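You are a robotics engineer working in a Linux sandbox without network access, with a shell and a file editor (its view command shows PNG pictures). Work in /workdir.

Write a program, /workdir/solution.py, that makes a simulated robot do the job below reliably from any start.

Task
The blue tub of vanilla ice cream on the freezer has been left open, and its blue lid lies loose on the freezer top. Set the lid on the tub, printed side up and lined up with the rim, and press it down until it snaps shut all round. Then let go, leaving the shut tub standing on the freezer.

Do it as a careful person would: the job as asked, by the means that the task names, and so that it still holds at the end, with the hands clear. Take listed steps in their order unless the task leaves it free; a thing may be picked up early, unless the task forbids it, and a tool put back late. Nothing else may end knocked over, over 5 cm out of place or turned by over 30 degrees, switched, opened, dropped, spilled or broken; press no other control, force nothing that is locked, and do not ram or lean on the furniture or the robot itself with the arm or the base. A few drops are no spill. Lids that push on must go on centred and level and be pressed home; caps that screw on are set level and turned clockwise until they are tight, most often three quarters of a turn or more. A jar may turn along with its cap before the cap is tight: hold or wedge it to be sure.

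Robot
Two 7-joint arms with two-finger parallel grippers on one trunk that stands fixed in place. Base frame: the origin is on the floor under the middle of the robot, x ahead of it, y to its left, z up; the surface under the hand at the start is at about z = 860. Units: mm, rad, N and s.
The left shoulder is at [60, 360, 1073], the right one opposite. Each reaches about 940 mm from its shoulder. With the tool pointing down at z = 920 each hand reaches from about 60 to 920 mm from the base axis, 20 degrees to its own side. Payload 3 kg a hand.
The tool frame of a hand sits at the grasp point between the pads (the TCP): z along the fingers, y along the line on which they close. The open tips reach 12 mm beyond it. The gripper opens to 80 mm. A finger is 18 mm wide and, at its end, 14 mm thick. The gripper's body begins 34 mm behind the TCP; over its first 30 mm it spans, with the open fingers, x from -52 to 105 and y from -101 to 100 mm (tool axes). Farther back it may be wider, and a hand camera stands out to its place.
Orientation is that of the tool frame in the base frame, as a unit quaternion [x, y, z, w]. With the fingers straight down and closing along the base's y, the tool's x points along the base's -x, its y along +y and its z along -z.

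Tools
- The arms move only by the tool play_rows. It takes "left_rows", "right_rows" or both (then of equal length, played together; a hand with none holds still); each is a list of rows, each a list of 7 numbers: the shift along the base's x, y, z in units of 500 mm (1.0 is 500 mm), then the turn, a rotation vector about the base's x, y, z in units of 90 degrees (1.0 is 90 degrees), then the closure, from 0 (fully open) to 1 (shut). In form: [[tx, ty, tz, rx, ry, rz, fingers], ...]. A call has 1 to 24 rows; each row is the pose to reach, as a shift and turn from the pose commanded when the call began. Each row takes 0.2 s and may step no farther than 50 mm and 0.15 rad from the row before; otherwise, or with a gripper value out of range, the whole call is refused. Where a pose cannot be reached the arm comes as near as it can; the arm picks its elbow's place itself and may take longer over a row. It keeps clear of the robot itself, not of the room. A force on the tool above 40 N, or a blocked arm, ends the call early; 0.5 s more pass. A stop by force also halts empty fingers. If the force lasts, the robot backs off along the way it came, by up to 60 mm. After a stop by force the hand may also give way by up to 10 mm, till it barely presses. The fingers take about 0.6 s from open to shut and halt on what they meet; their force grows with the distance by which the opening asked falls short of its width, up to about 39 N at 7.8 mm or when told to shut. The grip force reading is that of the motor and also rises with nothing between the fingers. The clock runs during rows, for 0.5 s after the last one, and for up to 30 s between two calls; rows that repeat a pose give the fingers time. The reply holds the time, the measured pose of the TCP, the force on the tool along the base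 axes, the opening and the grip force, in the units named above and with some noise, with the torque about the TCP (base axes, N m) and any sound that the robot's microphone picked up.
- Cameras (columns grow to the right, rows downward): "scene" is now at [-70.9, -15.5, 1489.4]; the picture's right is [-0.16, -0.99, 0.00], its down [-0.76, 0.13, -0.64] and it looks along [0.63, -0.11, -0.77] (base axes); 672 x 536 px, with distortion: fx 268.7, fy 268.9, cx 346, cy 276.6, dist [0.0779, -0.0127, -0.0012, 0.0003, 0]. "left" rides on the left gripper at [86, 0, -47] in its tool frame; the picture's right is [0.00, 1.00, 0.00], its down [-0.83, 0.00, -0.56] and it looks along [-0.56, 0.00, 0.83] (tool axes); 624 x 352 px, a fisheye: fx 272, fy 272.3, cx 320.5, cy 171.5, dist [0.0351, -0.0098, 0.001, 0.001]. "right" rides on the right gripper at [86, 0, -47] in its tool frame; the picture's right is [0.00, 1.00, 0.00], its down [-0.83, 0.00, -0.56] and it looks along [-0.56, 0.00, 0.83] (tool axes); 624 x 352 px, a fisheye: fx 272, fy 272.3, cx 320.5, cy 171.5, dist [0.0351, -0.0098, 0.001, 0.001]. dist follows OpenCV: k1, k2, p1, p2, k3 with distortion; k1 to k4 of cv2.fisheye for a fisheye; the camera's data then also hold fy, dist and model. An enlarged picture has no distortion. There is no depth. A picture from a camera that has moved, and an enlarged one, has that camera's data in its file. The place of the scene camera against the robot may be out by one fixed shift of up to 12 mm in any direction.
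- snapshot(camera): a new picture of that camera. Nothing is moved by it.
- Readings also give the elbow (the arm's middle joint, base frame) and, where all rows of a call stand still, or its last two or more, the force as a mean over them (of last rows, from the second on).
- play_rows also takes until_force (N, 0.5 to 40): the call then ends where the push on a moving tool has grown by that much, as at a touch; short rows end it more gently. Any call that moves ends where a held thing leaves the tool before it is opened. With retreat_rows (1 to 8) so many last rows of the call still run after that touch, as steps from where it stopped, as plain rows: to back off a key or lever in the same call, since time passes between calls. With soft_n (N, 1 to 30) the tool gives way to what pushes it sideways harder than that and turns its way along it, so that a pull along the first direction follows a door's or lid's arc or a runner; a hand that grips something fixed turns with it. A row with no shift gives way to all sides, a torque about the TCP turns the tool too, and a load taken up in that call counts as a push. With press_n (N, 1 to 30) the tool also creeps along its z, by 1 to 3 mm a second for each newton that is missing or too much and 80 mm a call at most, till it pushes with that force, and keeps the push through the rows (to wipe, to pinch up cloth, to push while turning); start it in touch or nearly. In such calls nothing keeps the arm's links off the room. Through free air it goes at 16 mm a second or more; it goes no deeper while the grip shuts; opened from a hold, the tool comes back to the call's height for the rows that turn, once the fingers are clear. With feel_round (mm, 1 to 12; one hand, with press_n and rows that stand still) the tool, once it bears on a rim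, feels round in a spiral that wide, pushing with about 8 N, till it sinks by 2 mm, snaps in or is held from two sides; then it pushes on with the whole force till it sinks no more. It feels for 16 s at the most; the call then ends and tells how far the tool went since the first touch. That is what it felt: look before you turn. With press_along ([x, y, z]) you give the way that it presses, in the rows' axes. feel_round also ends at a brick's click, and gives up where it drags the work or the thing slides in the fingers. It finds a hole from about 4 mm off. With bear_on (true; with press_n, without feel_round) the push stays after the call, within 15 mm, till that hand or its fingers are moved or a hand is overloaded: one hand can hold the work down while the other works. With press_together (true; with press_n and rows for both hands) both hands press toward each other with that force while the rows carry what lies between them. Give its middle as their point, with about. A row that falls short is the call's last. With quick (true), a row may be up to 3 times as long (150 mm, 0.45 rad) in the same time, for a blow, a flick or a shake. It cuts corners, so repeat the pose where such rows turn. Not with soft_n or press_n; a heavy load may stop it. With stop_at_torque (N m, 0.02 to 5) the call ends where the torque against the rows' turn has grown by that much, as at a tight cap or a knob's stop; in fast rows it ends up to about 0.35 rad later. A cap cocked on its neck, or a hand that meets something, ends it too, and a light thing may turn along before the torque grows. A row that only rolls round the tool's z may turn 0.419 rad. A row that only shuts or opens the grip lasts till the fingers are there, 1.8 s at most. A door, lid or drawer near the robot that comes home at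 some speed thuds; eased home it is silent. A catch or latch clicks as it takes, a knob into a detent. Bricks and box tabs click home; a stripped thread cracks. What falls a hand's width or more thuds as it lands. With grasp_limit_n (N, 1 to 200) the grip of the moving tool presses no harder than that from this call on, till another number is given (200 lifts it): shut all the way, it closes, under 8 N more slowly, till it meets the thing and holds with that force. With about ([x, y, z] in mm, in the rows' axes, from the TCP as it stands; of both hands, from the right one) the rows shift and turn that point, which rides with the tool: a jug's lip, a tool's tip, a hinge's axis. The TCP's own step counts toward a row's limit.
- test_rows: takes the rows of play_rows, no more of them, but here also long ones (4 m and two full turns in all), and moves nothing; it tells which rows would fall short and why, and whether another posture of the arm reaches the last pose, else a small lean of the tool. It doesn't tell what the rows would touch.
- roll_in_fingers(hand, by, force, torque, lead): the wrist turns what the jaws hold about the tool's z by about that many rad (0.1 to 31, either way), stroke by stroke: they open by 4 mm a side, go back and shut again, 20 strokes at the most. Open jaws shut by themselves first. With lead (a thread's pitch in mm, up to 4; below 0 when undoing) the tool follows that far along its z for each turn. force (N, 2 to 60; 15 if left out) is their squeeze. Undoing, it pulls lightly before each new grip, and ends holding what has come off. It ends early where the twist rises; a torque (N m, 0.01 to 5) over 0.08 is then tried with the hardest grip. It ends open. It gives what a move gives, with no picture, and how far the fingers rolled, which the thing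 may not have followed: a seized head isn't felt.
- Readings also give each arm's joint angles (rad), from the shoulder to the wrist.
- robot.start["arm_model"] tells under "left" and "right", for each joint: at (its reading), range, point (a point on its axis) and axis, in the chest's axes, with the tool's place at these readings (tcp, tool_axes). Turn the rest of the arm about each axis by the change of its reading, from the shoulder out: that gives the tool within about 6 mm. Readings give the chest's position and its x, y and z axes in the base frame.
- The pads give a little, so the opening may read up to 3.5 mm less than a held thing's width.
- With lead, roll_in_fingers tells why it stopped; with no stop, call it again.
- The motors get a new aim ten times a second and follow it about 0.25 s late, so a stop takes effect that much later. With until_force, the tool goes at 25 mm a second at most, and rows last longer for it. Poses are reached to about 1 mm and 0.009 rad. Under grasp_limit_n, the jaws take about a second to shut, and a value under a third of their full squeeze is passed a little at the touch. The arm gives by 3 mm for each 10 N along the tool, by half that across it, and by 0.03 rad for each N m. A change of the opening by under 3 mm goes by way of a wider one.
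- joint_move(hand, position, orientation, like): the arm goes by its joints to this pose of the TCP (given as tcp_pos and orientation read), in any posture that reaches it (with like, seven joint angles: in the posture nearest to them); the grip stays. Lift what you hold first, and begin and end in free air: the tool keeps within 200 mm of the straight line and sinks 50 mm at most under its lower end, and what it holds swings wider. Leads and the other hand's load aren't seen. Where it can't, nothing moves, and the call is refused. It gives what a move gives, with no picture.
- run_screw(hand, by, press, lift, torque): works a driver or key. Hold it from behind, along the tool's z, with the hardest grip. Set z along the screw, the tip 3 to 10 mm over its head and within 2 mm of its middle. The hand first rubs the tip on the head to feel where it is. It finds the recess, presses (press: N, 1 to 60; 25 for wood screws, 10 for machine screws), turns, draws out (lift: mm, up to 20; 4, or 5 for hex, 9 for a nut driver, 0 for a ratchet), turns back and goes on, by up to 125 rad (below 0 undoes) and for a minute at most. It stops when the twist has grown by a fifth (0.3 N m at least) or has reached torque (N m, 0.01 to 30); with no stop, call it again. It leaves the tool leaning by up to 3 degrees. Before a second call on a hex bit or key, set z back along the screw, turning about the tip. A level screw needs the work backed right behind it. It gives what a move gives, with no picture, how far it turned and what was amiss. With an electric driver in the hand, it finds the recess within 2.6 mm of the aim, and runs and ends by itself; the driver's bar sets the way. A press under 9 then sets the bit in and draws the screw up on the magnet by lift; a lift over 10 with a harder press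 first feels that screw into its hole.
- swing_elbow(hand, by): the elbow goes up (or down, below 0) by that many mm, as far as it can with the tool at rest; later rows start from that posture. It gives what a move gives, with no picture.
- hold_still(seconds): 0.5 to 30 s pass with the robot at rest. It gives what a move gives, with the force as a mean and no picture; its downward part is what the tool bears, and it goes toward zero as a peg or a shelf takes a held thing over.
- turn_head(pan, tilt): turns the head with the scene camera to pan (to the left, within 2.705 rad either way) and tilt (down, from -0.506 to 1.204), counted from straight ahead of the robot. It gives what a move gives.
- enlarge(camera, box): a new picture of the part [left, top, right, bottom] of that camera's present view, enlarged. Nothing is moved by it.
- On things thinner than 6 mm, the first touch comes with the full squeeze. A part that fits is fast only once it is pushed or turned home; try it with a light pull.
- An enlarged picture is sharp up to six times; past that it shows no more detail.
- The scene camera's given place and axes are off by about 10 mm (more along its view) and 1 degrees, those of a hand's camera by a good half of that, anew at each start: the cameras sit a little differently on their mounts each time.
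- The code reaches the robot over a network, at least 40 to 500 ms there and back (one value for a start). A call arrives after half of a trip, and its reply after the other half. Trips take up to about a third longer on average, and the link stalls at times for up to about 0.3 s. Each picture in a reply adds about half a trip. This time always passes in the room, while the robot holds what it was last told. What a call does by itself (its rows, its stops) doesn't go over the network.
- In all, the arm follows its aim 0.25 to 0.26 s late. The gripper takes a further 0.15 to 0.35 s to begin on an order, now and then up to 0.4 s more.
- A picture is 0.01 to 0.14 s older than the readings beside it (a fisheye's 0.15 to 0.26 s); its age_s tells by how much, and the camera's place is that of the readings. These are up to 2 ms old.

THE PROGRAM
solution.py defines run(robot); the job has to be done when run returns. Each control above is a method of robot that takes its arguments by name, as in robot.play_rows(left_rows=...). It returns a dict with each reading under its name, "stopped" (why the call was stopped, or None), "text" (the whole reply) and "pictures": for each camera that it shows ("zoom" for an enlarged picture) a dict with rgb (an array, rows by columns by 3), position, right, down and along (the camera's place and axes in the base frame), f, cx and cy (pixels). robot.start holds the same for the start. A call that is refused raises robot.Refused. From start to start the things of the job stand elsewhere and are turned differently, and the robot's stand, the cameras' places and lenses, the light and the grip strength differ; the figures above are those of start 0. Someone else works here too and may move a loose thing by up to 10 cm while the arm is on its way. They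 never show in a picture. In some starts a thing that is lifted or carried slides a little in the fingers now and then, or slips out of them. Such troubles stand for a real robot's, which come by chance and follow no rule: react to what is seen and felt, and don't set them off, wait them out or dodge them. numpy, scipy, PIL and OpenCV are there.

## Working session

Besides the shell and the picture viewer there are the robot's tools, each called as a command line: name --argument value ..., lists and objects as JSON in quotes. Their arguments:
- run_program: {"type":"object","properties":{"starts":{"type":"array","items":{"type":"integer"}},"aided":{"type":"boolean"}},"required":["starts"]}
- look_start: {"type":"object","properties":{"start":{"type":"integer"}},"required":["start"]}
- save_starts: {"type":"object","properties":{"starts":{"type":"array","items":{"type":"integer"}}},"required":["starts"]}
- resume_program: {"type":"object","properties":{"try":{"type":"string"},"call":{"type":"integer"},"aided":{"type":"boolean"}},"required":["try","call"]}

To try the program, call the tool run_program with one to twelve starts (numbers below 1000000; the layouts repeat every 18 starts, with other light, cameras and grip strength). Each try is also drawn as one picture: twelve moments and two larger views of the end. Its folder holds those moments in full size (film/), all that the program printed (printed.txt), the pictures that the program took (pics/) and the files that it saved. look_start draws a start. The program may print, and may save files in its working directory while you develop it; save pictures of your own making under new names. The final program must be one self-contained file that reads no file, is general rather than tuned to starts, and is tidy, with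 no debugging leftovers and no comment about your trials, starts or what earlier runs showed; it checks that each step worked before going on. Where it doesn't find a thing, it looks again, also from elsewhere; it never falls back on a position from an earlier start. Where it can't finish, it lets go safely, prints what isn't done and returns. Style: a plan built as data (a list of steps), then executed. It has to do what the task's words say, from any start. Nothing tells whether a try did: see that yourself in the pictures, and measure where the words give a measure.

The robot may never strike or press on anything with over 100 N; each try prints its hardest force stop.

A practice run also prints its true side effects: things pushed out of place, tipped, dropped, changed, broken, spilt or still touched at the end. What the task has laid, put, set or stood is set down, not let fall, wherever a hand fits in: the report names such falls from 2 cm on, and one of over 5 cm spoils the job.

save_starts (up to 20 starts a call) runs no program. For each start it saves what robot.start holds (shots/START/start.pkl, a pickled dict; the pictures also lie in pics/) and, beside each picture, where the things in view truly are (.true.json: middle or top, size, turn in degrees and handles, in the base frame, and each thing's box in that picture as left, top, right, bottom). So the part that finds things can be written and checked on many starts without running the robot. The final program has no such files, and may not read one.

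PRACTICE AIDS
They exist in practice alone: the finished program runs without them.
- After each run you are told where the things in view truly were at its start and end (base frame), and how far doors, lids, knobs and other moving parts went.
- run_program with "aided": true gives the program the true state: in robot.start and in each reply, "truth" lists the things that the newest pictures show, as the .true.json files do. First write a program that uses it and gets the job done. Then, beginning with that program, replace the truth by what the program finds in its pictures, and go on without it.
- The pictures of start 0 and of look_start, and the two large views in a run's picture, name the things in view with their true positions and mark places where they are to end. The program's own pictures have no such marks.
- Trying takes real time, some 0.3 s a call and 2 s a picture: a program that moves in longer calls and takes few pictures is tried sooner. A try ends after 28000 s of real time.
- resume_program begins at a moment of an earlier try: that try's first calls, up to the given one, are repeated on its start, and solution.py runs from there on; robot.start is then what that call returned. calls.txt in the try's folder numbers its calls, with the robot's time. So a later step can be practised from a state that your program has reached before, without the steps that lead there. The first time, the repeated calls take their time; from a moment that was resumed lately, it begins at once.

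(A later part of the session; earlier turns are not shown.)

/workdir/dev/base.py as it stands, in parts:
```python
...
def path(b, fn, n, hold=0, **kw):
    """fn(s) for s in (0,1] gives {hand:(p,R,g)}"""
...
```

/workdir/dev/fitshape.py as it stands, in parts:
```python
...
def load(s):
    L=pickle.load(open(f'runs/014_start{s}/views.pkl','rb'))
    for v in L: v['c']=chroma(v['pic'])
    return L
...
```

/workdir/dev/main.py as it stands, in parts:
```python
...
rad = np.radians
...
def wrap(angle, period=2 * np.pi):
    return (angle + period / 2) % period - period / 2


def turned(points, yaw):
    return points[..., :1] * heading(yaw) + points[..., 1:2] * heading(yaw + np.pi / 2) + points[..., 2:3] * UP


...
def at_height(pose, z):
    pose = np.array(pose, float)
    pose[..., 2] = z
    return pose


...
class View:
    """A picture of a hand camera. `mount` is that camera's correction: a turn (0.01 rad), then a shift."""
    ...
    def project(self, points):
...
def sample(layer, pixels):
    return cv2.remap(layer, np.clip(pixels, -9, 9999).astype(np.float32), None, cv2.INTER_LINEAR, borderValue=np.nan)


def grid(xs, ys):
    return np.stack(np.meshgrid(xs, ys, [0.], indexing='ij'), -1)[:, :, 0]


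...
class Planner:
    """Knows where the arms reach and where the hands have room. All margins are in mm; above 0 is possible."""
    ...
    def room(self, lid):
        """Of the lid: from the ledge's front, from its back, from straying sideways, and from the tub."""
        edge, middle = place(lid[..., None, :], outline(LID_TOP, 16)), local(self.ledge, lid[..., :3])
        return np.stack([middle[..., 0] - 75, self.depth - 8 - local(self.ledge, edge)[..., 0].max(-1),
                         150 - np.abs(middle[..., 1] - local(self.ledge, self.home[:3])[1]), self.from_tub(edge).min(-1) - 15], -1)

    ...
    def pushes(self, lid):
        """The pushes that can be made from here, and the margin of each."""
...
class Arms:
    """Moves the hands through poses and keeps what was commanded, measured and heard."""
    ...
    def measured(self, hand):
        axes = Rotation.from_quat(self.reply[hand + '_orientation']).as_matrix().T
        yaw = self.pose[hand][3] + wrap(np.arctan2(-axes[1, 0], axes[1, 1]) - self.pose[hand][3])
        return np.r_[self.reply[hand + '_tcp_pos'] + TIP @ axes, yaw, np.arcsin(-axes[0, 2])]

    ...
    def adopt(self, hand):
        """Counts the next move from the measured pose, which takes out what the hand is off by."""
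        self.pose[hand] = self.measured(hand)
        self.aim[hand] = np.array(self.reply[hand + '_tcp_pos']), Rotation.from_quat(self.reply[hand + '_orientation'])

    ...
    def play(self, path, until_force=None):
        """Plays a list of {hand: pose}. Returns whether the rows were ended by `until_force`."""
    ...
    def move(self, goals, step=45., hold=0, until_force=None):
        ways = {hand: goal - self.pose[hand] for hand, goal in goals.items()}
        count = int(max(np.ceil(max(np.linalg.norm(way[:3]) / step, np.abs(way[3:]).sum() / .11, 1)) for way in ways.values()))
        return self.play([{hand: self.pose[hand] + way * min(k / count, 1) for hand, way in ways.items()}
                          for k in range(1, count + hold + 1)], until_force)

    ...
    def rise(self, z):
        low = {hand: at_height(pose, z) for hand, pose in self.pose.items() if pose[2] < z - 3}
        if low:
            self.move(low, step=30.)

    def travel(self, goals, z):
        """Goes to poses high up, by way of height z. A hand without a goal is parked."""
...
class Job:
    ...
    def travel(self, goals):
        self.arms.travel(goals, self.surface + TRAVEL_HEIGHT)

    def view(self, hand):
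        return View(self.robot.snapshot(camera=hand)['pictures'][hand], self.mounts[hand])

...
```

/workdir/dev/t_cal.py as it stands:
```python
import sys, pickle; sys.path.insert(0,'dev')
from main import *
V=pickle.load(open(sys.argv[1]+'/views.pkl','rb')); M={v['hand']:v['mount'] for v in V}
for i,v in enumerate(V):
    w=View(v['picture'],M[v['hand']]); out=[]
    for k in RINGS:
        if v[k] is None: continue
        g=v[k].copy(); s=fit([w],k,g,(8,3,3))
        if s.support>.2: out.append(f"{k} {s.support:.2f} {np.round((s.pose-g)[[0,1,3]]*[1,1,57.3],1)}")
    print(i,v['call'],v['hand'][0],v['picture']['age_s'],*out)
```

```bash
cd /workdir; grep -v "shift" runs/018_start1/printed.txt | cut -c1-220 | head -70; grep -v "shift" runs/018_start5/printed.txt | cut -c1-220 | head -30; python3 dev/t_cal.py runs/018_start0 | head -24; python3 dev/t_cal.py runs/018_start5
```

```text
== find the things t=0 call=0 cpu=1
   note lid [695.4, -150.3, -1.9, 89.8] 
   note tub [669.4, 22.5, -0.1, 11.1] 
   note lid [706.9, -150.3, -16.5, 90.5] 
   note tub [680.9, 23.6, -18.4, 11.8] 
== calibrate the cameras t=0 call=0 cpu=1
   note lid [699.8, -149.8, -0.8, 89.9]  err [-0.2, 0.2, -0.8, -0.1]
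   note tub [674.0, 20.8, -0.8, 11.8]  err [0.0, -0.2, -0.8, -0.2]
   mounts {'left': [-1.0, -0.8, 0.6, -3.2, 5.7, 0.7], 'right': [0.3, 0.2, -1.0, 1.0, -0.2, -13.1]} 17
== survey the freezer top t=57.5 call=32 cpu=5
   ledge ([498.9, -64.5, -0.8, -0.5], np.float64(268.0))
   touch -0.2
   note lid [699.9, -149.9, -0.2, 89.9]  err [-0.1, 0.1, -0.2, -0.1]
   note tub [674.1, 20.8, -0.2, 11.8]  err [0.1, -0.2, -0.2, -0.2]
   mounts {'left': [-1.0, -0.8, 0.6, -3.1, 6.3, 0.4], 'right': [0.2, 0.2, -1.0, 1.0, 0.3, -13.5]} 17
== make room t=69.1 call=36 cpu=6
   note lid [699.7, -150.1, -0.2, 89.8]  err [-0.3, -0.1, -0.2, -0.2]
   note tub [674.2, 20.5, -0.2, 11.7]  err [0.2, -0.5, -0.2, -0.3]
   push ('right', 180, 9, [580.8, -162.9, -0.2, 72.6])
   note tub [674.0, 20.5, -0.2, 11.7]  err [0.0, -0.5, -0.2, -0.3]
   note lid [587.9, -142.7, -0.2, 77.5]  err [-0.1, 0.3, -0.2, -0.5]
   push ('right', 167, 8, [681.0, -191.2, -0.2, 77.5])
   note lid [684.9, -178.3, -0.2, 74.2]  err [-0.1, -0.3, -0.2, 0.2]
   note tub [673.7, 20.1, -0.2, 11.2]  err [-0.3, -0.9, -0.2, -0.8]
   push ('right', 164, 7, [594.9, -177.0, -0.2, 74.2])
   note lid [598.5, -164.0, -0.2, 77.2]  err [-0.5, 0.0, -0.2, 0.2]
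   note tub [674.2, 20.4, -0.2, 11.6]  err [0.2, -0.6, -0.2, -0.4]
   push ('right', -13, 6, [664.9, -199.0, -0.2, 77.2])
   note lid [666.6, -188.1, -0.2, 74.9]  err [-0.4, -0.1, -0.2, -0.1]
   note tub [673.5, 20.1, -0.2, 11.3]  err [-0.5, -0.9, -0.2, -0.7]
   push ('right', 165, 7, [579.7, -168.0, -0.2, 49.1])
   note lid [593.6, -151.5, -0.2, 55.6]  err [-0.4, -0.5, -0.2, -0.4]
   note tub [673.9, 20.3, -0.2, 11.5]  err [-0.1, -0.7, -0.2, -0.5]
   push ('right', 11, 8, [697.1, -159.4, -0.2, 85.6])
   note lid [691.8, -144.5, -0.2, 87.1]  err [-0.2, -0.5, -0.2, 0.1]
   note tub [673.5, 20.2, -0.2, 11.2]  err [-0.5, -0.8, -0.2, -0.8]
   push ('right', -3, 9, [574.0, -134.1, -0.2, 52.8])
Could not make room: the lid did not go where it was pushed
== make room t=283.6 call=115 cpu=11
   note lid [588.4, -114.3, -0.2, 59.6]  err [0.4, -0.3, -0.2, 0.6]
   note tub [674.0, 20.6, -0.2, 11.6]  err [0.0, -0.4, -0.2, -0.4]
   push ('right', -30, 2, [574.1, -109.7, -0.2, 55.3])
   note lid [574.8, -107.0, -0.2, 55.4]  err [-0.2, 0.0, -0.2, 0.4]
   note tub [673.9, 20.5, -0.2, 11.4]  err [-0.1, -0.5, -0.2, -0.6]
== take the lid t=311.1 call=129 cpu=12
   close True grip 90 gap -1.8 F 7.7 slack 1.05 offset [0.7, 0.63, -5.66, 0.48] dz -1.4
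== bring the lid over the tub t=344.7 call=144 cpu=12
   held [674.6, 21.5, 165.1, 11.5]  err [1.6, 0.5, 0.1, 0.5]
   note tub [676.3, 26.4, -0.2, 9.9]  err [0.3, 0.4, -0.2, -0.1]
   held [676.4, 25.8, 165.1, 9.8]  err [1.4, 0.8, 0.1, 0.8]
   note tub [676.2, 26.4, -0.2, 10.0]  err [0.2, 0.4, -0.2, -0.0]
== set the lid on the rim t=359.6 call=155 cpu=12
   held [675.0, 26.3, 113.7, 10.1]  err [1.0, 0.3, -0.3, 1.1]
   note lid [676.5, 27.0, 85.5, 10.1]  err [1.5, 1.0, 0.5, 1.1]
== press it shut t=376.7 call=165 cpu=12
   note lid [675.4, 26.6, 84.1, 9.1]  err [0.4, 0.6, -0.9, 0.1]
      ! 172 392.0 ['heard: snap']
   touch 93.99
touch 0 0 94.2 True
   touch 94.19
touch 58 34 94.4 True
   touch 94.09
touch 0 38 94.3 True
   touch 94.15
touch -58 34 94.4 True
   touch 94.06
touch -58 -34 94.3 True
   touch 94.21
touch 0 -38 94.4 True
   touch 93.99
== find the things t=0 call=0 cpu=1
   note lid [705.8, -156.3, -16.2, 90.4] 
   note tub [651.9, 165.8, -17.4, 10.3] 
   note lid [691.5, -156.8, 4.1, 89.5] 
   note tub [642.5, 164.3, 2.0, 8.1] 
== calibrate the cameras t=0 call=0 cpu=1
   note lid [698.9, -150.5, -0.3, 89.9]  err [-1.1, -0.5, -0.3, -0.1]
   note tub [647.1, 166.4, -0.3, 8.5]  err [-0.9, -0.6, -0.3, -0.5]
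   mounts {'left': [0.8, -0.2, -0.6, -0.4, 4.2, -12.1], 'right': [0.8, -0.1, 0.2, 5.5, -0.1, 10.0]} 13
== survey the freezer top t=53.9 call=32 cpu=5
   ledge ([499.0, 7.9, -0.3, 0.0], np.float64(266.0))
   touch -0.12
   note lid [698.9, -150.5, -0.1, 89.9]  err [-1.1, -0.5, -0.1, -0.1]
   note tub [647.1, 166.4, -0.1, 8.6]  err [-0.9, -0.6, -0.1, -0.4]
   mounts {'left': [0.7, -0.3, -0.6, -0.6, 4.4, -12.2], 'right': [0.8, -0.1, 0.2, 5.4, 0.0, 9.9]} 13
== make room t=66.3 call=36 cpu=6
   note lid [698.8, -150.3, -0.1, 89.8]  err [-1.2, -0.3, -0.1, -0.2]
   note tub [647.0, 166.3, -0.1, 8.4]  err [-1.0, -0.7, -0.1, -0.6]
   push ('right', 135, 10, [589.7, -75.1, -0.1, 51.1])
   note lid [609.6, -65.1, -0.1, 46.3]  err [-0.4, -0.1, -0.1, 0.3]
   note tub [647.2, 166.7, -0.1, 8.4]  err [-0.8, -0.3, -0.1, -0.6]
== take the lid t=115.7 call=58 cpu=7
   close True grip 90 gap -1.9 F 7.1 slack 1.15 offset [-0.07, 1.27, -4.27, -0.08] dz 0.5
== bring the lid over the tub t=145.3 call=73 cpu=7
   held [647.5, 166.9, 165.6, 8.4]  err [-1.5, 0.9, 1.6, 0.4]
   note tub [647.0, 166.6, -0.1, 8.7]  err [-1.0, -0.4, -0.1, -0.3]
== set the lid on the rim t=155.3 call=80 cpu=8
   held [646.8, 166.3, 113.5, 8.6]  err [-1.2, 1.3, 0.5, 0.6]
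Could not set the lid on the rim: the tub is no longer under the lid
== bring the lid over the tub t=159.2 call=84 cpu=8
0 4 l 0.219 lid 0.99 [-0.  -0.1  0.1] tub 0.79 [ 0.2 -1.5  0.8]
1 7 l 0.208 lid 0.99 [ 0.7 -0.1 -0.1] tub 0.78 [ 0.6 -0.7  0.1]
2 10 l 0.195 lid 0.77 [0.3 0.9 0.1] tub 0.86 [0.4 0.1 0.5]
3 13 l 0.196 lid 0.93 [ 0.  -0.2 -0.1] tub 0.57 [-0.1 -1.2  1.1]
4 16 l 0.222 lid 0.32 [-0.1  5.3 -0.9] tub 0.91 [0.8 0.1 0.1]
5 20 r 0.247 lid 0.88 [-0.1  0.4  0. ] tub 0.80 [ 0.1 -1.4  0.7]
6 23 r 0.244 lid 1.00 [ 0.3  0.  -0.1] tub 0.72 [ 0.7 -1.5  0.4]
7 26 r 0.247 lid 0.91 [ 0.2 -0.8 -0.1] tub 0.42 [ 0.2 -1.9  1.1]
8 29 r 0.228 lid 0.54 [0.  0.3 0.2] tub 0.82 [-0.2 -0.9  0.7]
9 32 r 0.232 lid 0.78 [ 0.6 -1.4 -0.2] tub 0.62 [-0.  -4.1 -1.1]
10 35 r 0.249 lid 1.00 [-0.7 -0.5 -0.2] tub 0.82 [-0.9 -2.   0.8]
11 39 l 0.211 lid 0.89 [0.3 0.  0. ] tub 0.82 [ 0.4 -1.3  0.6]
12 42 l 0.195 lid 0.99 [ 0.4 -0.1 -0. ] tub 0.99 [ 0.1 -0.5  0.2]
13 45 l 0.196 lid 0.74 [-0.1  1.5 -0. ] tub 0.78 [0.1 0.4 0.4]
14 48 l 0.207 lid 0.94 [ 0.2 -0.3 -0. ] tub 0.52 [ 0.3 -1.   0.9]
15 51 l 0.203 lid 0.23 [-0.5  5.2 -0.4] tub 0.91 [ 0.8  0.1 -0.1]
16 55 r 0.232 lid 0.87 [0.4 0.6 0.1] tub 0.73 [ 0.5 -1.1  0.5]
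17 58 r 0.232 lid 1.00 [ 0.3 -0.2 -0.1] tub 0.64 [ 0.6 -1.7  0.4]
18 61 r 0.235 lid 0.89 [ 0.2 -0.9 -0.2] tub 0.35 [ 0.1 -2.1  0.9]
19 64 r 0.226 lid 0.51 [0.4 0.2 0.1] tub 0.82 [ 0.  -1.   0.5]
20 67 r 0.238 lid 0.78 [ 0.9 -1.4 -0.2] tub 0.59 [ 0.9 -3.9  0.7]
21 70 r 0.219 lid 1.00 [-0.8 -0.5 -0.2] tub 0.81 [-0.9 -2.   0.9]
22 74 l 0.204 lid 0.97 [0.3 0.  0.1] tub 0.72 [ 0.3 -1.   0.5]
23 77 l 0.222 lid 1.00 [0.6 0.2 0. ] tub 0.85 [ 0.3 -0.4  0.3]
0 4 l 0.245 lid 1.00 [-1.  -0.8 -0.1] tub 0.84 [-0.7 -0.8 -0.6]
1 7 l 0.246 lid 0.99 [-1.2 -0.2  0.1] tub 1.00 [-1.2 -0.5 -0.4]
2 10 l 0.224 lid 0.82 [ 0.3 -1.3  1.4] tub 0.80 [-1.1 -0.  -0.7]
3 13 l 0.24 lid 1.00 [-1.5 -0.5 -0.1]
4 16 l 0.219 lid 0.42 [-2.6 -2.9 -2.1] tub 0.87 [-1.2 -0.8 -0. ]
5 20 r 0.189 lid 0.88 [-1.1 -0.1 -0. ] tub 0.60 [-0.5 -0.9 -0.6]
6 23 r 0.208 lid 1.00 [-0.8 -0.2 -0.2]
7 26 r 0.2 lid 0.92 [-1.3 -0.8 -0.2]
8 29 r 0.197 lid 0.46 [-1.3 -0.  -0.3] tub 0.86 [-0.7 -0.8 -0.6]
9 32 r 0.188 lid 1.00 [-1.  -0.6 -0.2]
10 39 r 0.203 lid 1.00 [-1.3 -0.3 -0.2] tub 0.51 [-1.  -0.1 -1.1]
11 43 l 0.24 lid 0.99 [-1.  -1.2  0.1] tub 0.92 [-1.1 -0.7 -0.6]
12 54 r 0.194 lid 0.61 [-0.5 -0.2  0.3] tub 0.53 [-1.1 -0.3 -1. ]
13 58 l 0.24 lid 0.95 [-0.3  0.7 -0.1] tub 0.92 [-0.9 -0.3 -0.6]
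14 64 l 0.225 lid 0.98 [-1.   0.6  0. ] tub 0.43 [-0.9 -1.4 -0.3]
15 65 r 0.219 lid 1.00 [-0.5 -0.3  0.2]
16 79 l 0.232 lid 0.33 [ 4.3 -5.8 -0.4] tub 0.75 [-1.  -0.2  0.1]
17 80 r 0.192 tub 0.80 [-1.  -0.5 -0.7]
18 83 l 0.226 lid 0.32 [-1.8 -1.4  1.2] tub 0.73 [-0.3  0.1  0.8]
19 84 r 0.197 lid 0.27 [ 0.5  2.1 -1.1]
20 88 l 0.233 lid 0.30 [-0.1 -0.6  0.5] tub 0.86 [-0.3 -0.2  0.7]
21 89 r 0.191 lid 0.35 [ 0.8  2.3 -1.2] tub 0.74 [-1.   0.2 -0.1]
22 92 l 0.235 lid 0.28 [-2.7 -3.7  0.9] tub 0.75 [-0.6 -0.3  0.9]
23 93 r 0.216 lid 0.24 [-0.4  0.3 -1. ] tub 0.82 [-0.7  0.   0.2]
24 96 l 0.229 lid 0.33 [-1.3 -0.4  1.4] tub 0.31 [-0.1  0.4  1.4]
25 97 r 0.207 tub 0.47 [-0.6 -0.1  0.3]
26 105 l 0.231 lid 0.82 [-1.3  0.3  0.4]
27 106 r 0.205 lid 0.93 [-1.4 -0.9  0.1]Exception ignored on flushing sys.stdout:
BrokenPipeError: [Errno 32] Broken pipe
```

```bash
cd /workdir; cat > dev/t_ledge.py <<'E'
import sys, pickle; sys.path.insert(0,'dev')
from main import *
ims=[]
for run in sys.argv[1:]:
    V=pickle.load(open(run+'/views.pkl','rb')); M={v['hand']:v['mount'] for v in V}
    views=[View(v['picture'],M[v['hand']]) for v in V[:10]]
    middle=(V[9]['things']['lid']+V[9]['things']['tub'])[:3]/2; middle[2]=860
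    xs, ys = np.arange(-340., 340., 2.), np.arange(-240., 241., 2.)
    area = grid(xs, ys) + middle
    slopes = [np.abs(np.gradient(sample(view.shade, view.project(area)), axis=0)) for view in views]
    slope = np.ma.median(np.ma.masked_invalid(slopes), axis=0).filled(0)
    ims.append(np.clip(slope*2500,0,255).astype(np.uint8))
    p=np.median(slope,1); print(run,[(int(x+middle[0]),round(float(q),3)) for x,q in zip(xs,p) if q>.015])
cv2.imwrite('/tmp/m.png',cv2.resize(np.hstack(ims),None,fx=1.6,fy=1.6))
E
python3 dev/t_ledge.py runs/018_start0 runs/018_start1 runs/018_start5 runs/017_start3
```

```text
runs/018_start0 [(352, 0.027), (354, 0.061), (356, 0.089), (358, 0.073), (360, 0.039), (372, 0.027), (374, 0.125), (376, 0.204), (378, 0.166), (380, 0.09), (382, 0.033), (406, 0.065), (408, 0.165), (410, 0.199), (412, 0.102), (414, 0.018), (494, 0.024), (496, 0.092), (498, 0.156), (500, 0.105), (502, 0.017), (634, 0.017), (636, 0.019), (638, 0.02), (640, 0.022), (642, 0.021), (644, 0.032), (646, 0.043), (648, 0.049), (650, 0.024), (652, 0.037), (654, 0.044), (656, 0.03), (658, 0.023), (660, 0.021), (662, 0.021), (664, 0.021), (666, 0.02), (668, 0.017), (670, 0.019), (672, 0.018), (674, 0.021), (676, 0.018), (678, 0.018), (680, 0.017), (682, 0.017), (684, 0.017), (764, 0.043), (766, 0.064), (768, 0.174), (770, 0.104), (772, 0.027), (774, 0.153), (776, 0.205), (778, 0.064), (784, 0.019), (786, 0.047), (788, 0.046), (790, 0.022), (792, 0.015), (822, 0.023), (824, 0.016), (826, 0.018), (828, 0.019), (830, 0.019)]
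runs/018_start1 [(365, 0.029), (367, 0.057), (369, 0.079), (371, 0.08), (373, 0.054), (375, 0.027), (387, 0.126), (389, 0.227), (391, 0.186), (393, 0.1), (395, 0.026), (421, 0.054), (423, 0.132), (425, 0.16), (427, 0.13), (429, 0.065), (431, 0.015), (493, 0.06), (495, 0.139), (497, 0.125), (499, 0.046), (635, 0.017), (763, 0.025), (765, 0.057), (767, 0.107), (769, 0.103), (771, 0.031), (773, 0.095), (775, 0.208), (777, 0.115), (779, 0.021), (783, 0.015), (785, 0.037), (787, 0.047), (789, 0.028)]
runs/018_start5 [(350, 0.032), (352, 0.067), (354, 0.175), (356, 0.319), (358, 0.251), (360, 0.126), (362, 0.038), (404, 0.061), (406, 0.148), (408, 0.168), (410, 0.13), (412, 0.068), (414, 0.025), (490, 0.023), (492, 0.097), (494, 0.147), (496, 0.113), (498, 0.041), (750, 0.018), (762, 0.031), (764, 0.106), (766, 0.205), (768, 0.166), (770, 0.052), (772, 0.117), (774, 0.219), (776, 0.143), (778, 0.029), (784, 0.038), (786, 0.053), (788, 0.029)]
runs/017_start3 [(360, 0.021), (362, 0.038), (364, 0.055), (366, 0.068), (368, 0.058), (370, 0.038), (372, 0.018), (384, 0.047), (386, 0.139), (388, 0.191), (390, 0.182), (392, 0.11), (394, 0.039), (416, 0.054), (418, 0.131), (420, 0.115), (422, 0.081), (424, 0.042), (426, 0.018), (492, 0.02), (494, 0.089), (496, 0.152), (498, 0.128), (500, 0.068), (502, 0.02), (634, 0.021), (636, 0.021), (638, 0.022), (640, 0.025), (642, 0.024), (644, 0.026), (646, 0.023), (648, 0.022), (650, 0.025), (652, 0.021), (654, 0.021), (764, 0.039), (766, 0.084), (768, 0.102), (770, 0.074), (772, 0.076), (774, 0.117), (776, 0.131), (778, 0.062), (780, 0.024), (784, 0.018), (786, 0.038), (788, 0.038), (790, 0.026)]
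```

View /tmp/m.png

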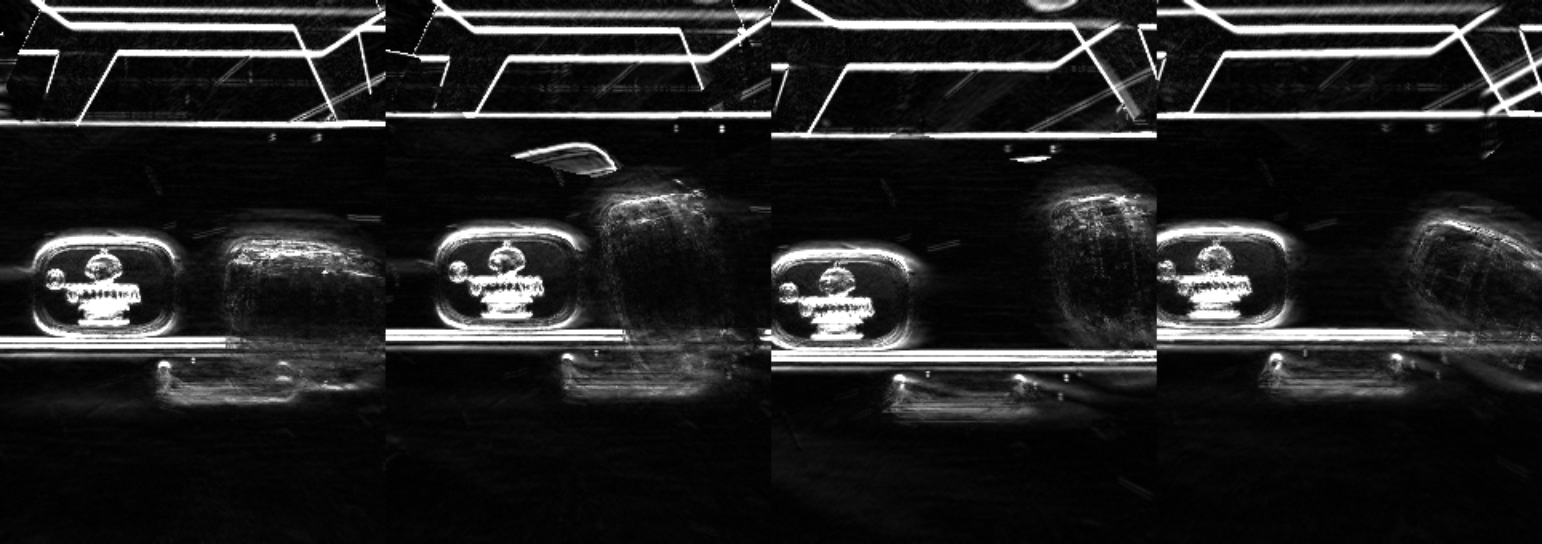

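```bash
cd /workdir; cat dev/main.py > solution.py; cat >> solution.py <<'E'

def run(robot):
    import pickle
    A = Arms(robot); P = Planner(robot.start); rng = np.random.default_rng(1)
    def lid():
        t = [t for t in robot.snapshot(camera='scene')['truth'] if t['name'] == 'lid']
        if not t: t = [t for t in robot.snapshot(camera='right')['truth'] if t['name'] == 'lid']
        return np.array([*t[0]['centre'][:2], 860, rad(t[0]['yaw'])])
    A.travel({}, 1000); L = lid(); centre = np.array([L[0]-70, L[1]-20]); out = []
    P.tub = np.array([5000, 0, 860, 0.]); P.home = L; P.ledge = np.array([L[0]-202, 0, 860, 0.]); P.depth = 266
    for n in range(60):
        ps = [p for p, m in P.pushes(L) if p.hand == 'right' and m > 15 and len(p.path) >= 6 and abs(p.lid[1]-centre[1]) < 60 and P.room(p.lid).min() > 5]
        if not ps: ps = [p for p, m in P.pushes(L) if p.hand == 'right' and m > 15 and len(p.path) >= 3 and abs(p.lid[1]-centre[1]) < 70]
        p = ps[rng.integers(len(ps))]; speed = (25, 50, 100)[n % 3]
        start, end = (pose + np.r_[away, 0, 0] * 7.6 for pose, away in zip(p.path[[0, -1]], p.away))
        A.travel({'right': at_height(start, 900)}, 900); A.move({'right': at_height(start, 872)}); A.adopt('right'); A.move({'right': start}, step=4.)
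        A.move({'right': p.path[0]}, step=4.)
        k = np.linspace(0, len(p.path)-1, int((len(p.path)-1)*15/(speed*.2))+1)[1:]
        path = np.array([np.interp(k, np.arange(len(p.path)), c) for c in p.path.T]).T
        A.play([{'right': q} for q in path]); m = A.measured('right'); A.move({'right': end}); A.rise(900)
        L2 = lid(); L2[3] = p.lid[3] + wrap(L2[3]-p.lid[3], np.pi)
        nrm = np.degrees(wrap(np.arctan2(p.away[0][1], p.away[0][0]) - L[3])); ln = 15*(len(p.path)-1); turn = p.lid[3]-L[3]
        d = p.lid-L; slant = np.degrees(wrap(np.arctan2(d[1], d[0]) - turn/2 - np.arctan2(-p.away[0][1], -p.away[0][0])))
        e = turned((L2-p.lid)[:3], -np.arctan2(-p.away[1][1], -p.away[1][0]))
        print(f'v{speed} normal {nrm:.0f} slant {slant:.0f} curv {turn/ln*400:.0f} len {ln} err along {e[0]:.0f} side {e[1]:.0f} yaw {np.degrees(L2[3]-p.lid[3]):.0f}  z {m[2]-860:.1f}')
        out.append((speed, nrm, slant, turn/ln, ln, e[0], e[1], L2[3]-p.lid[3])); L = L2
    pickle.dump(out, open('pushes.pkl', 'wb'))
E
```

```text
(no output)
```

run_program --starts '[3]' --aided true

```text
start 3: the program ran to its end; ended at 657 s after 493 calls; force stops 0; side effects: none; picture: runs/019_start3/film.png
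truly, at the start (base frame, mm): ice cream tub middle [692.0, 168.0, 905.0], turned 68.0 degrees; lid middle [700.0, -150.0, 865.0], turned -90.0 degrees
truly, at the end (base frame, mm): ice cream tub middle [692.0, 168.0, 905.0], turned 68.0 degrees; lid middle [576.0, -127.0, 865.0], turned -153.0 degrees; left chest thermostat dial middle [486.0, -70.0, 668.0], turned to 90.0 degrees (shut 0.0, open 180.0); left freezer lid middle [1064.0, -3.0, 827.0], turned to -0.0 degrees (shut 0.0, open 56.0)
truly, parts that move: left chest thermostat dial turns from 0 (shut) to 180 (open) degrees: 90 at the start, 90 to 90 on the way, 90 at the end; left carton flap turns from 0 (shut) to 190 (open) degrees: 234.1 at the start, 234.1 to 234.1 on the way, 234.1 at the end; left freezer lid turns from 0 (shut) to 56 (open) degrees: -0 at the start, -0 to -0 on the way, -0 at the end; front carton flap turns from 0 (shut) to 190 (open) degrees: 255.9 at the start, 255.9 to 255.9 on the way, 255.9 at the end
 along 0 side 5 yaw 6  z 5.4
v100 normal -90 slant 15 curv -2 len 90 err along -1 side -19 yaw 4  z 4.2
v25 normal 90 slant 15 curv 0 len 105 err along 1 side -15 yaw 3  z 3.1
v50 normal -135 slant 30 curv -2 len 90 err along 5 side -14 yaw -5  z 3.7
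v100 normal 45 slant -30 curv 1 len 75 err along 0 side -1 yaw -1  z 7.2
v25 normal 90 slant 0 curv 0 len 75 err along -0 side -0 yaw 0  z 4.3
v50 normal -135 slant 30 curv -2 len 75 err along 4 side -11 yaw -4  z 3.8
v100 normal 90 slant -15 curv 0 len 75 err along 2 side 8 yaw -1  z 1.7
v25 normal -135 slant 30 curv -2 len 75 err along 6 side -8 yaw -2  z 4.6
v50 normal 45 slant -30 curv 1 len 105 err along -0 side -4 yaw -5  z 4.9
v100 normal -180 slant 0 curv 0 len 105 err along -2 side -0 yaw 0  z 6.8
v25 normal -45 slant 30 curv -1 len 75 err along -1 side 3 yaw 4  z 2.8
v50 normal 135 slant 30 curv -1 len 75 err along 0 side 3 yaw 3  z 3.6
v100 normal 45 slant -30 curv 1 len 75 err along -0 side -5 yaw -2  z 4.5
v25 normal -135 slant -30 curv 0 len 90 err along -1 side -1 yaw 2  z 4.6
v50 normal 0 slant -15 curv 0 len 75 err along -0 side 1 yaw 1  z 4.9
v100 normal -180 slant 15 curv -1 len 75 err along -1 side 3 yaw 3  z 2.1
v25 normal 0 slant 15 curv -1 len 75 err along 1 side 1 yaw 4  z 4.5
v50 normal 135 slant 15 curv 0 len 75 err along 1 side 1 yaw 1  z 4.4
v100 normal 45 slant -30 curv 1 len 75 err along -1 side -4 yaw -4  z 5.7
v25 normal -135 slant -15 curv 0 len 105 err along 1 side -2 yaw -1  z 6.1
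v50 normal 0 slant 0 curv 1 len 75 err along -1 side -2 yaw -7  z 5.7
v100 normal -135 slant -15 curv -1 len 75 err along 4 side -2 yaw 3  z 4.4
v25 normal 90 slant -15 curv 0 len 90 err along -0 side 13 yaw -2  z 4.5
v50 normal -45 slant 30 curv 0 len 75 err along -0 side 1 yaw -2  z 3.7
v100 normal 135 slant 30 curv -1 len 75 err along 2 side 2 yaw 3  z 2.6
v25 normal -45 slant -15 curv 1 len 90 err along 1 side 3 yaw 3  z 3.7
v50 normal 90 slant 0 curv -1 len 75 err along 1 side -3 yaw -0  z 3.6
v100 normal -90 slant -15 curv 2 len 105 err along -1 side 18 yaw -3  z 4.4
v25 normal 135 slant -15 curv 1 len 75 err along 1 side 4 yaw 3  z 3.9
v50 normal 0 slant 15 curv -1 len 90 err along -1 side 2 yaw 5  z 3.3
v100 normal -135 slant 15 curv -1 len 75 err along -0 side -8 yaw -8  z 4.4
v25 normal 45 slant 15 curv -1 len 75 err along -1 side -3 yaw -2  z 4.4
v50 normal -135 slant 15 curv -2 len 75 err along 1 side 1 yaw 1  z 6.3
v100 normal 135 slant -30 curv 2 len 75 err along 2 side 9 yaw 5  z 3.6
```

```bash
cd /workdir; sort -k3,3n -k5,5n -k7,7n runs/019_start3/printed.txt; ls runs/018_start1/pics | tr '\n' ' ' | tail -c 900; ls runs/018_start1/film
```

```text
v100 normal -180 slant 0 curv 0 len 105 err along -2 side -0 yaw 0  z 6.8
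v100 normal -180 slant 15 curv -1 len 75 err along -1 side 3 yaw 3  z 2.1
v25 normal -135 slant -30 curv 0 len 90 err along -1 side -1 yaw 2  z 4.6
v100 normal -135 slant -15 curv -1 len 75 err along 4 side -2 yaw 3  z 4.4
v25 normal -135 slant -15 curv 0 len 105 err along 1 side -2 yaw -1  z 6.1
v50 normal -135 slant -15 curv 0 len 90 err along 0 side -4 yaw -1  z 3.5
v50 normal -135 slant 15 curv -2 len 75 err along 1 side 1 yaw 1  z 6.3
v100 normal -135 slant 15 curv -1 len 105 err along -2 side -9 yaw -11  z 4.6
v100 normal -135 slant 15 curv -1 len 75 err along -0 side -8 yaw -8  z 4.4
v100 normal -135 slant 15 curv -1 len 75 err along 1 side -7 yaw -6  z 4.0
v25 normal -135 slant 30 curv -2 len 75 err along 6 side -8 yaw -2  z 4.6
v50 normal -135 slant 30 curv -2 len 75 err along 4 side -11 yaw -4  z 3.8
v50 normal -135 slant 30 curv -2 len 90 err along 5 side -14 yaw -5  z 3.7
v25 normal -90 slant -15 curv 0 len 75 err along -0 side 12 yaw -2  z 3.4
v25 normal -90 slant -15 curv 0 len 75 err along -1 side 12 yaw -2  z 6.5
v100 normal -90 slant -15 curv 2 len 105 err along -1 side 18 yaw -3  z 4.4
v100 normal -90 slant -0 curv 1 len 105 err along 2 side 2 yaw -0  z 6.5
v50 normal -90 slant 0 curv 1 len 75 err along -1 side 4 yaw 0  z 6.5
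v100 normal -90 slant 15 curv -2 len 90 err along -1 side -19 yaw 4  z 4.2
v100 normal -90 slant 15 curv 0 len 105 err along -2 side -10 yaw 2  z 4.1
v25 normal -45 slant -15 curv 1 len 90 err along 1 side 3 yaw 3  z 3.7
v50 normal -45 slant -15 curv 2 len 75 err along 1 side 0 yaw -0  z 5.3
v25 normal -45 slant 15 curv 0 len 75 err along -1 side 3 yaw 2  z 5.6
v25 normal -45 slant 15 curv 1 len 90 err along 3 side -1 yaw -7  z 5.0
v50 normal -45 slant 15 curv 1 len 120 err along 3 side -2 yaw -6  z 4.6
v25 normal -45 slant 30 curv -1 len 75 err along -1 side 3 yaw 4  z 2.8
v50 normal -45 slant 30 curv 0 len 75 err along -0 side 1 yaw -2  z 3.7
v50 normal 0 slant -15 curv 0 len 75 err along -0 side 1 yaw 1  z 4.9
v50 normal 0 slant 0 curv 1 len 75 err along -1 side -2 yaw -7  z 5.7
v25 normal 0 slant 15 curv -1 len 75 err along 1 side 1 yaw 4  z 4.5
v50 normal 0 slant 15 curv -1 len 90 err along -1 side 2 yaw 5  z 3.3
v25 normal 45 slant -45 curv 1 len 75 err along 7 side 2 yaw -1  z 4.6
v100 normal 45 slant -30 curv 1 len 75 err along -0 side -5 yaw -2  z 4.5
v100 normal 45 slant -30 curv 1 len 75 err along -1 side -4 yaw -4  z 5.7
v100 normal 45 slant -30 curv 1 len 75 err along 0 side -1 yaw -1  z 7.2
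v50 normal 45 slant -30 curv 1 len 105 err along -0 side -4 yaw -5  z 4.9
v100 normal 45 slant 15 curv -2 len 90 err along 2 side -2 yaw -1  z 2.5
v25 normal 45 slant 15 curv -1 len 75 err along -1 side -3 yaw -2  z 4.4
v25 normal 45 slant 30 curv -2 len 75 err along 4 side -10 yaw -1  z 5.1
v25 normal 45 slant 30 curv -2 len 75 err along 5 side -9 yaw -2  z 6.6
v100 normal 90 slant -15 curv 0 len 75 err along 2 side 8 yaw -1  z 1.7
v25 normal 90 slant -15 curv 0 len 90 err along -0 side 13 yaw -2  z 4.5
v100 normal 90 slant -15 curv 2 len 120 err along 5 side 18 yaw -1  z 5.3
v100 normal 90 slant 0 curv -1 len 90 err along 3 side 1 yaw -0  z 3.7
v50 normal 90 slant 0 curv -1 len 75 err along 1 side -3 yaw -0  z 3.6
v25 normal 90 slant 0 curv 0 len 75 err along -0 side -0 yaw 0  z 4.3
v50 normal 90 slant 0 curv 0 len 75 err along 1 side -0 yaw 0  z 3.9
v25 normal 90 slant 15 curv -2 len 105 err along -0 side -25 yaw 6  z 5.8
v25 normal 90 slant 15 curv 0 len 105 err along 1 side -15 yaw 3  z 3.1
v100 normal 135 slant -30 curv 2 len 75 err along 2 side 9 yaw 5  z 3.6
v25 normal 135 slant -15 curv 1 len 75 err along 1 side 4 yaw 3  z 3.9
v50 normal 135 slant -15 curv 1 len 105 err along 0 side 5 yaw 6  z 5.4
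v50 normal 135 slant -15 curv 1 len 75 err along -1 side 5 yaw 4  z 4.9
v50 normal 135 slant -15 curv 2 len 75 err along 0 side 2 yaw 1  z 6.0
v50 normal 135 slant 0 curv 1 len 75 err along 2 side 0 yaw -1  z 4.8
v25 normal 135 slant 15 curv 0 len 75 err along 0 side 2 yaw 2  z 5.8
v50 normal 135 slant 15 curv 0 len 75 err along 1 side 1 yaw 1  z 4.4
v100 normal 135 slant 15 curv 1 len 90 err along 4 side -3 yaw -6  z 3.3
v100 normal 135 slant 30 curv -1 len 75 err along 2 side 2 yaw 3  z 2.6
v50 normal 135 slant 30 curv -1 len 75 err along 0 side 3 yaw 3  z 3.6
t.json 000_right.png 000_scene.json 000_scene.png 005_left.json 005_left.png 008_left.json 008_left.png 012_left.json 012_left.png 016_left.json 016_left.png 020_left.json 020_left.png 026_right.json 026_right.png 029_right.json 029_right.png 033_right.json 033_right.png 037_right.json 037_right.png 041_right.json 041_right.png 050_right.json 050_right.png 067_right.json 067_right.png 071_right.json 071_right.png 086_right.json 086_right.png 101_right.json 101_right.png 114_right.json 114_right.png 128_right.json 128_right.png 140_right.json 140_right.png 151_right.json 151_right.png 162_right.json 162_right.png 169_left.json 169_left.png 170_right.json 170_right.png 185_left.json 185_left.png 187_right.json 187_right.png 190_left.json 190_left.png 191_right.json 191_right.png 194_left.json 194_left.png 195_right.json 195_right.png 204_left.json 204_left.png 205_right.json 205_right.png 00_0s.png
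01_26s.png
02_42s.png
03_69s.png
04_99s.png
05_129s.png
06_155s.png
07_194s.png
08_248s.png
09_320s.png
10_375s.png
11_448s.png
```

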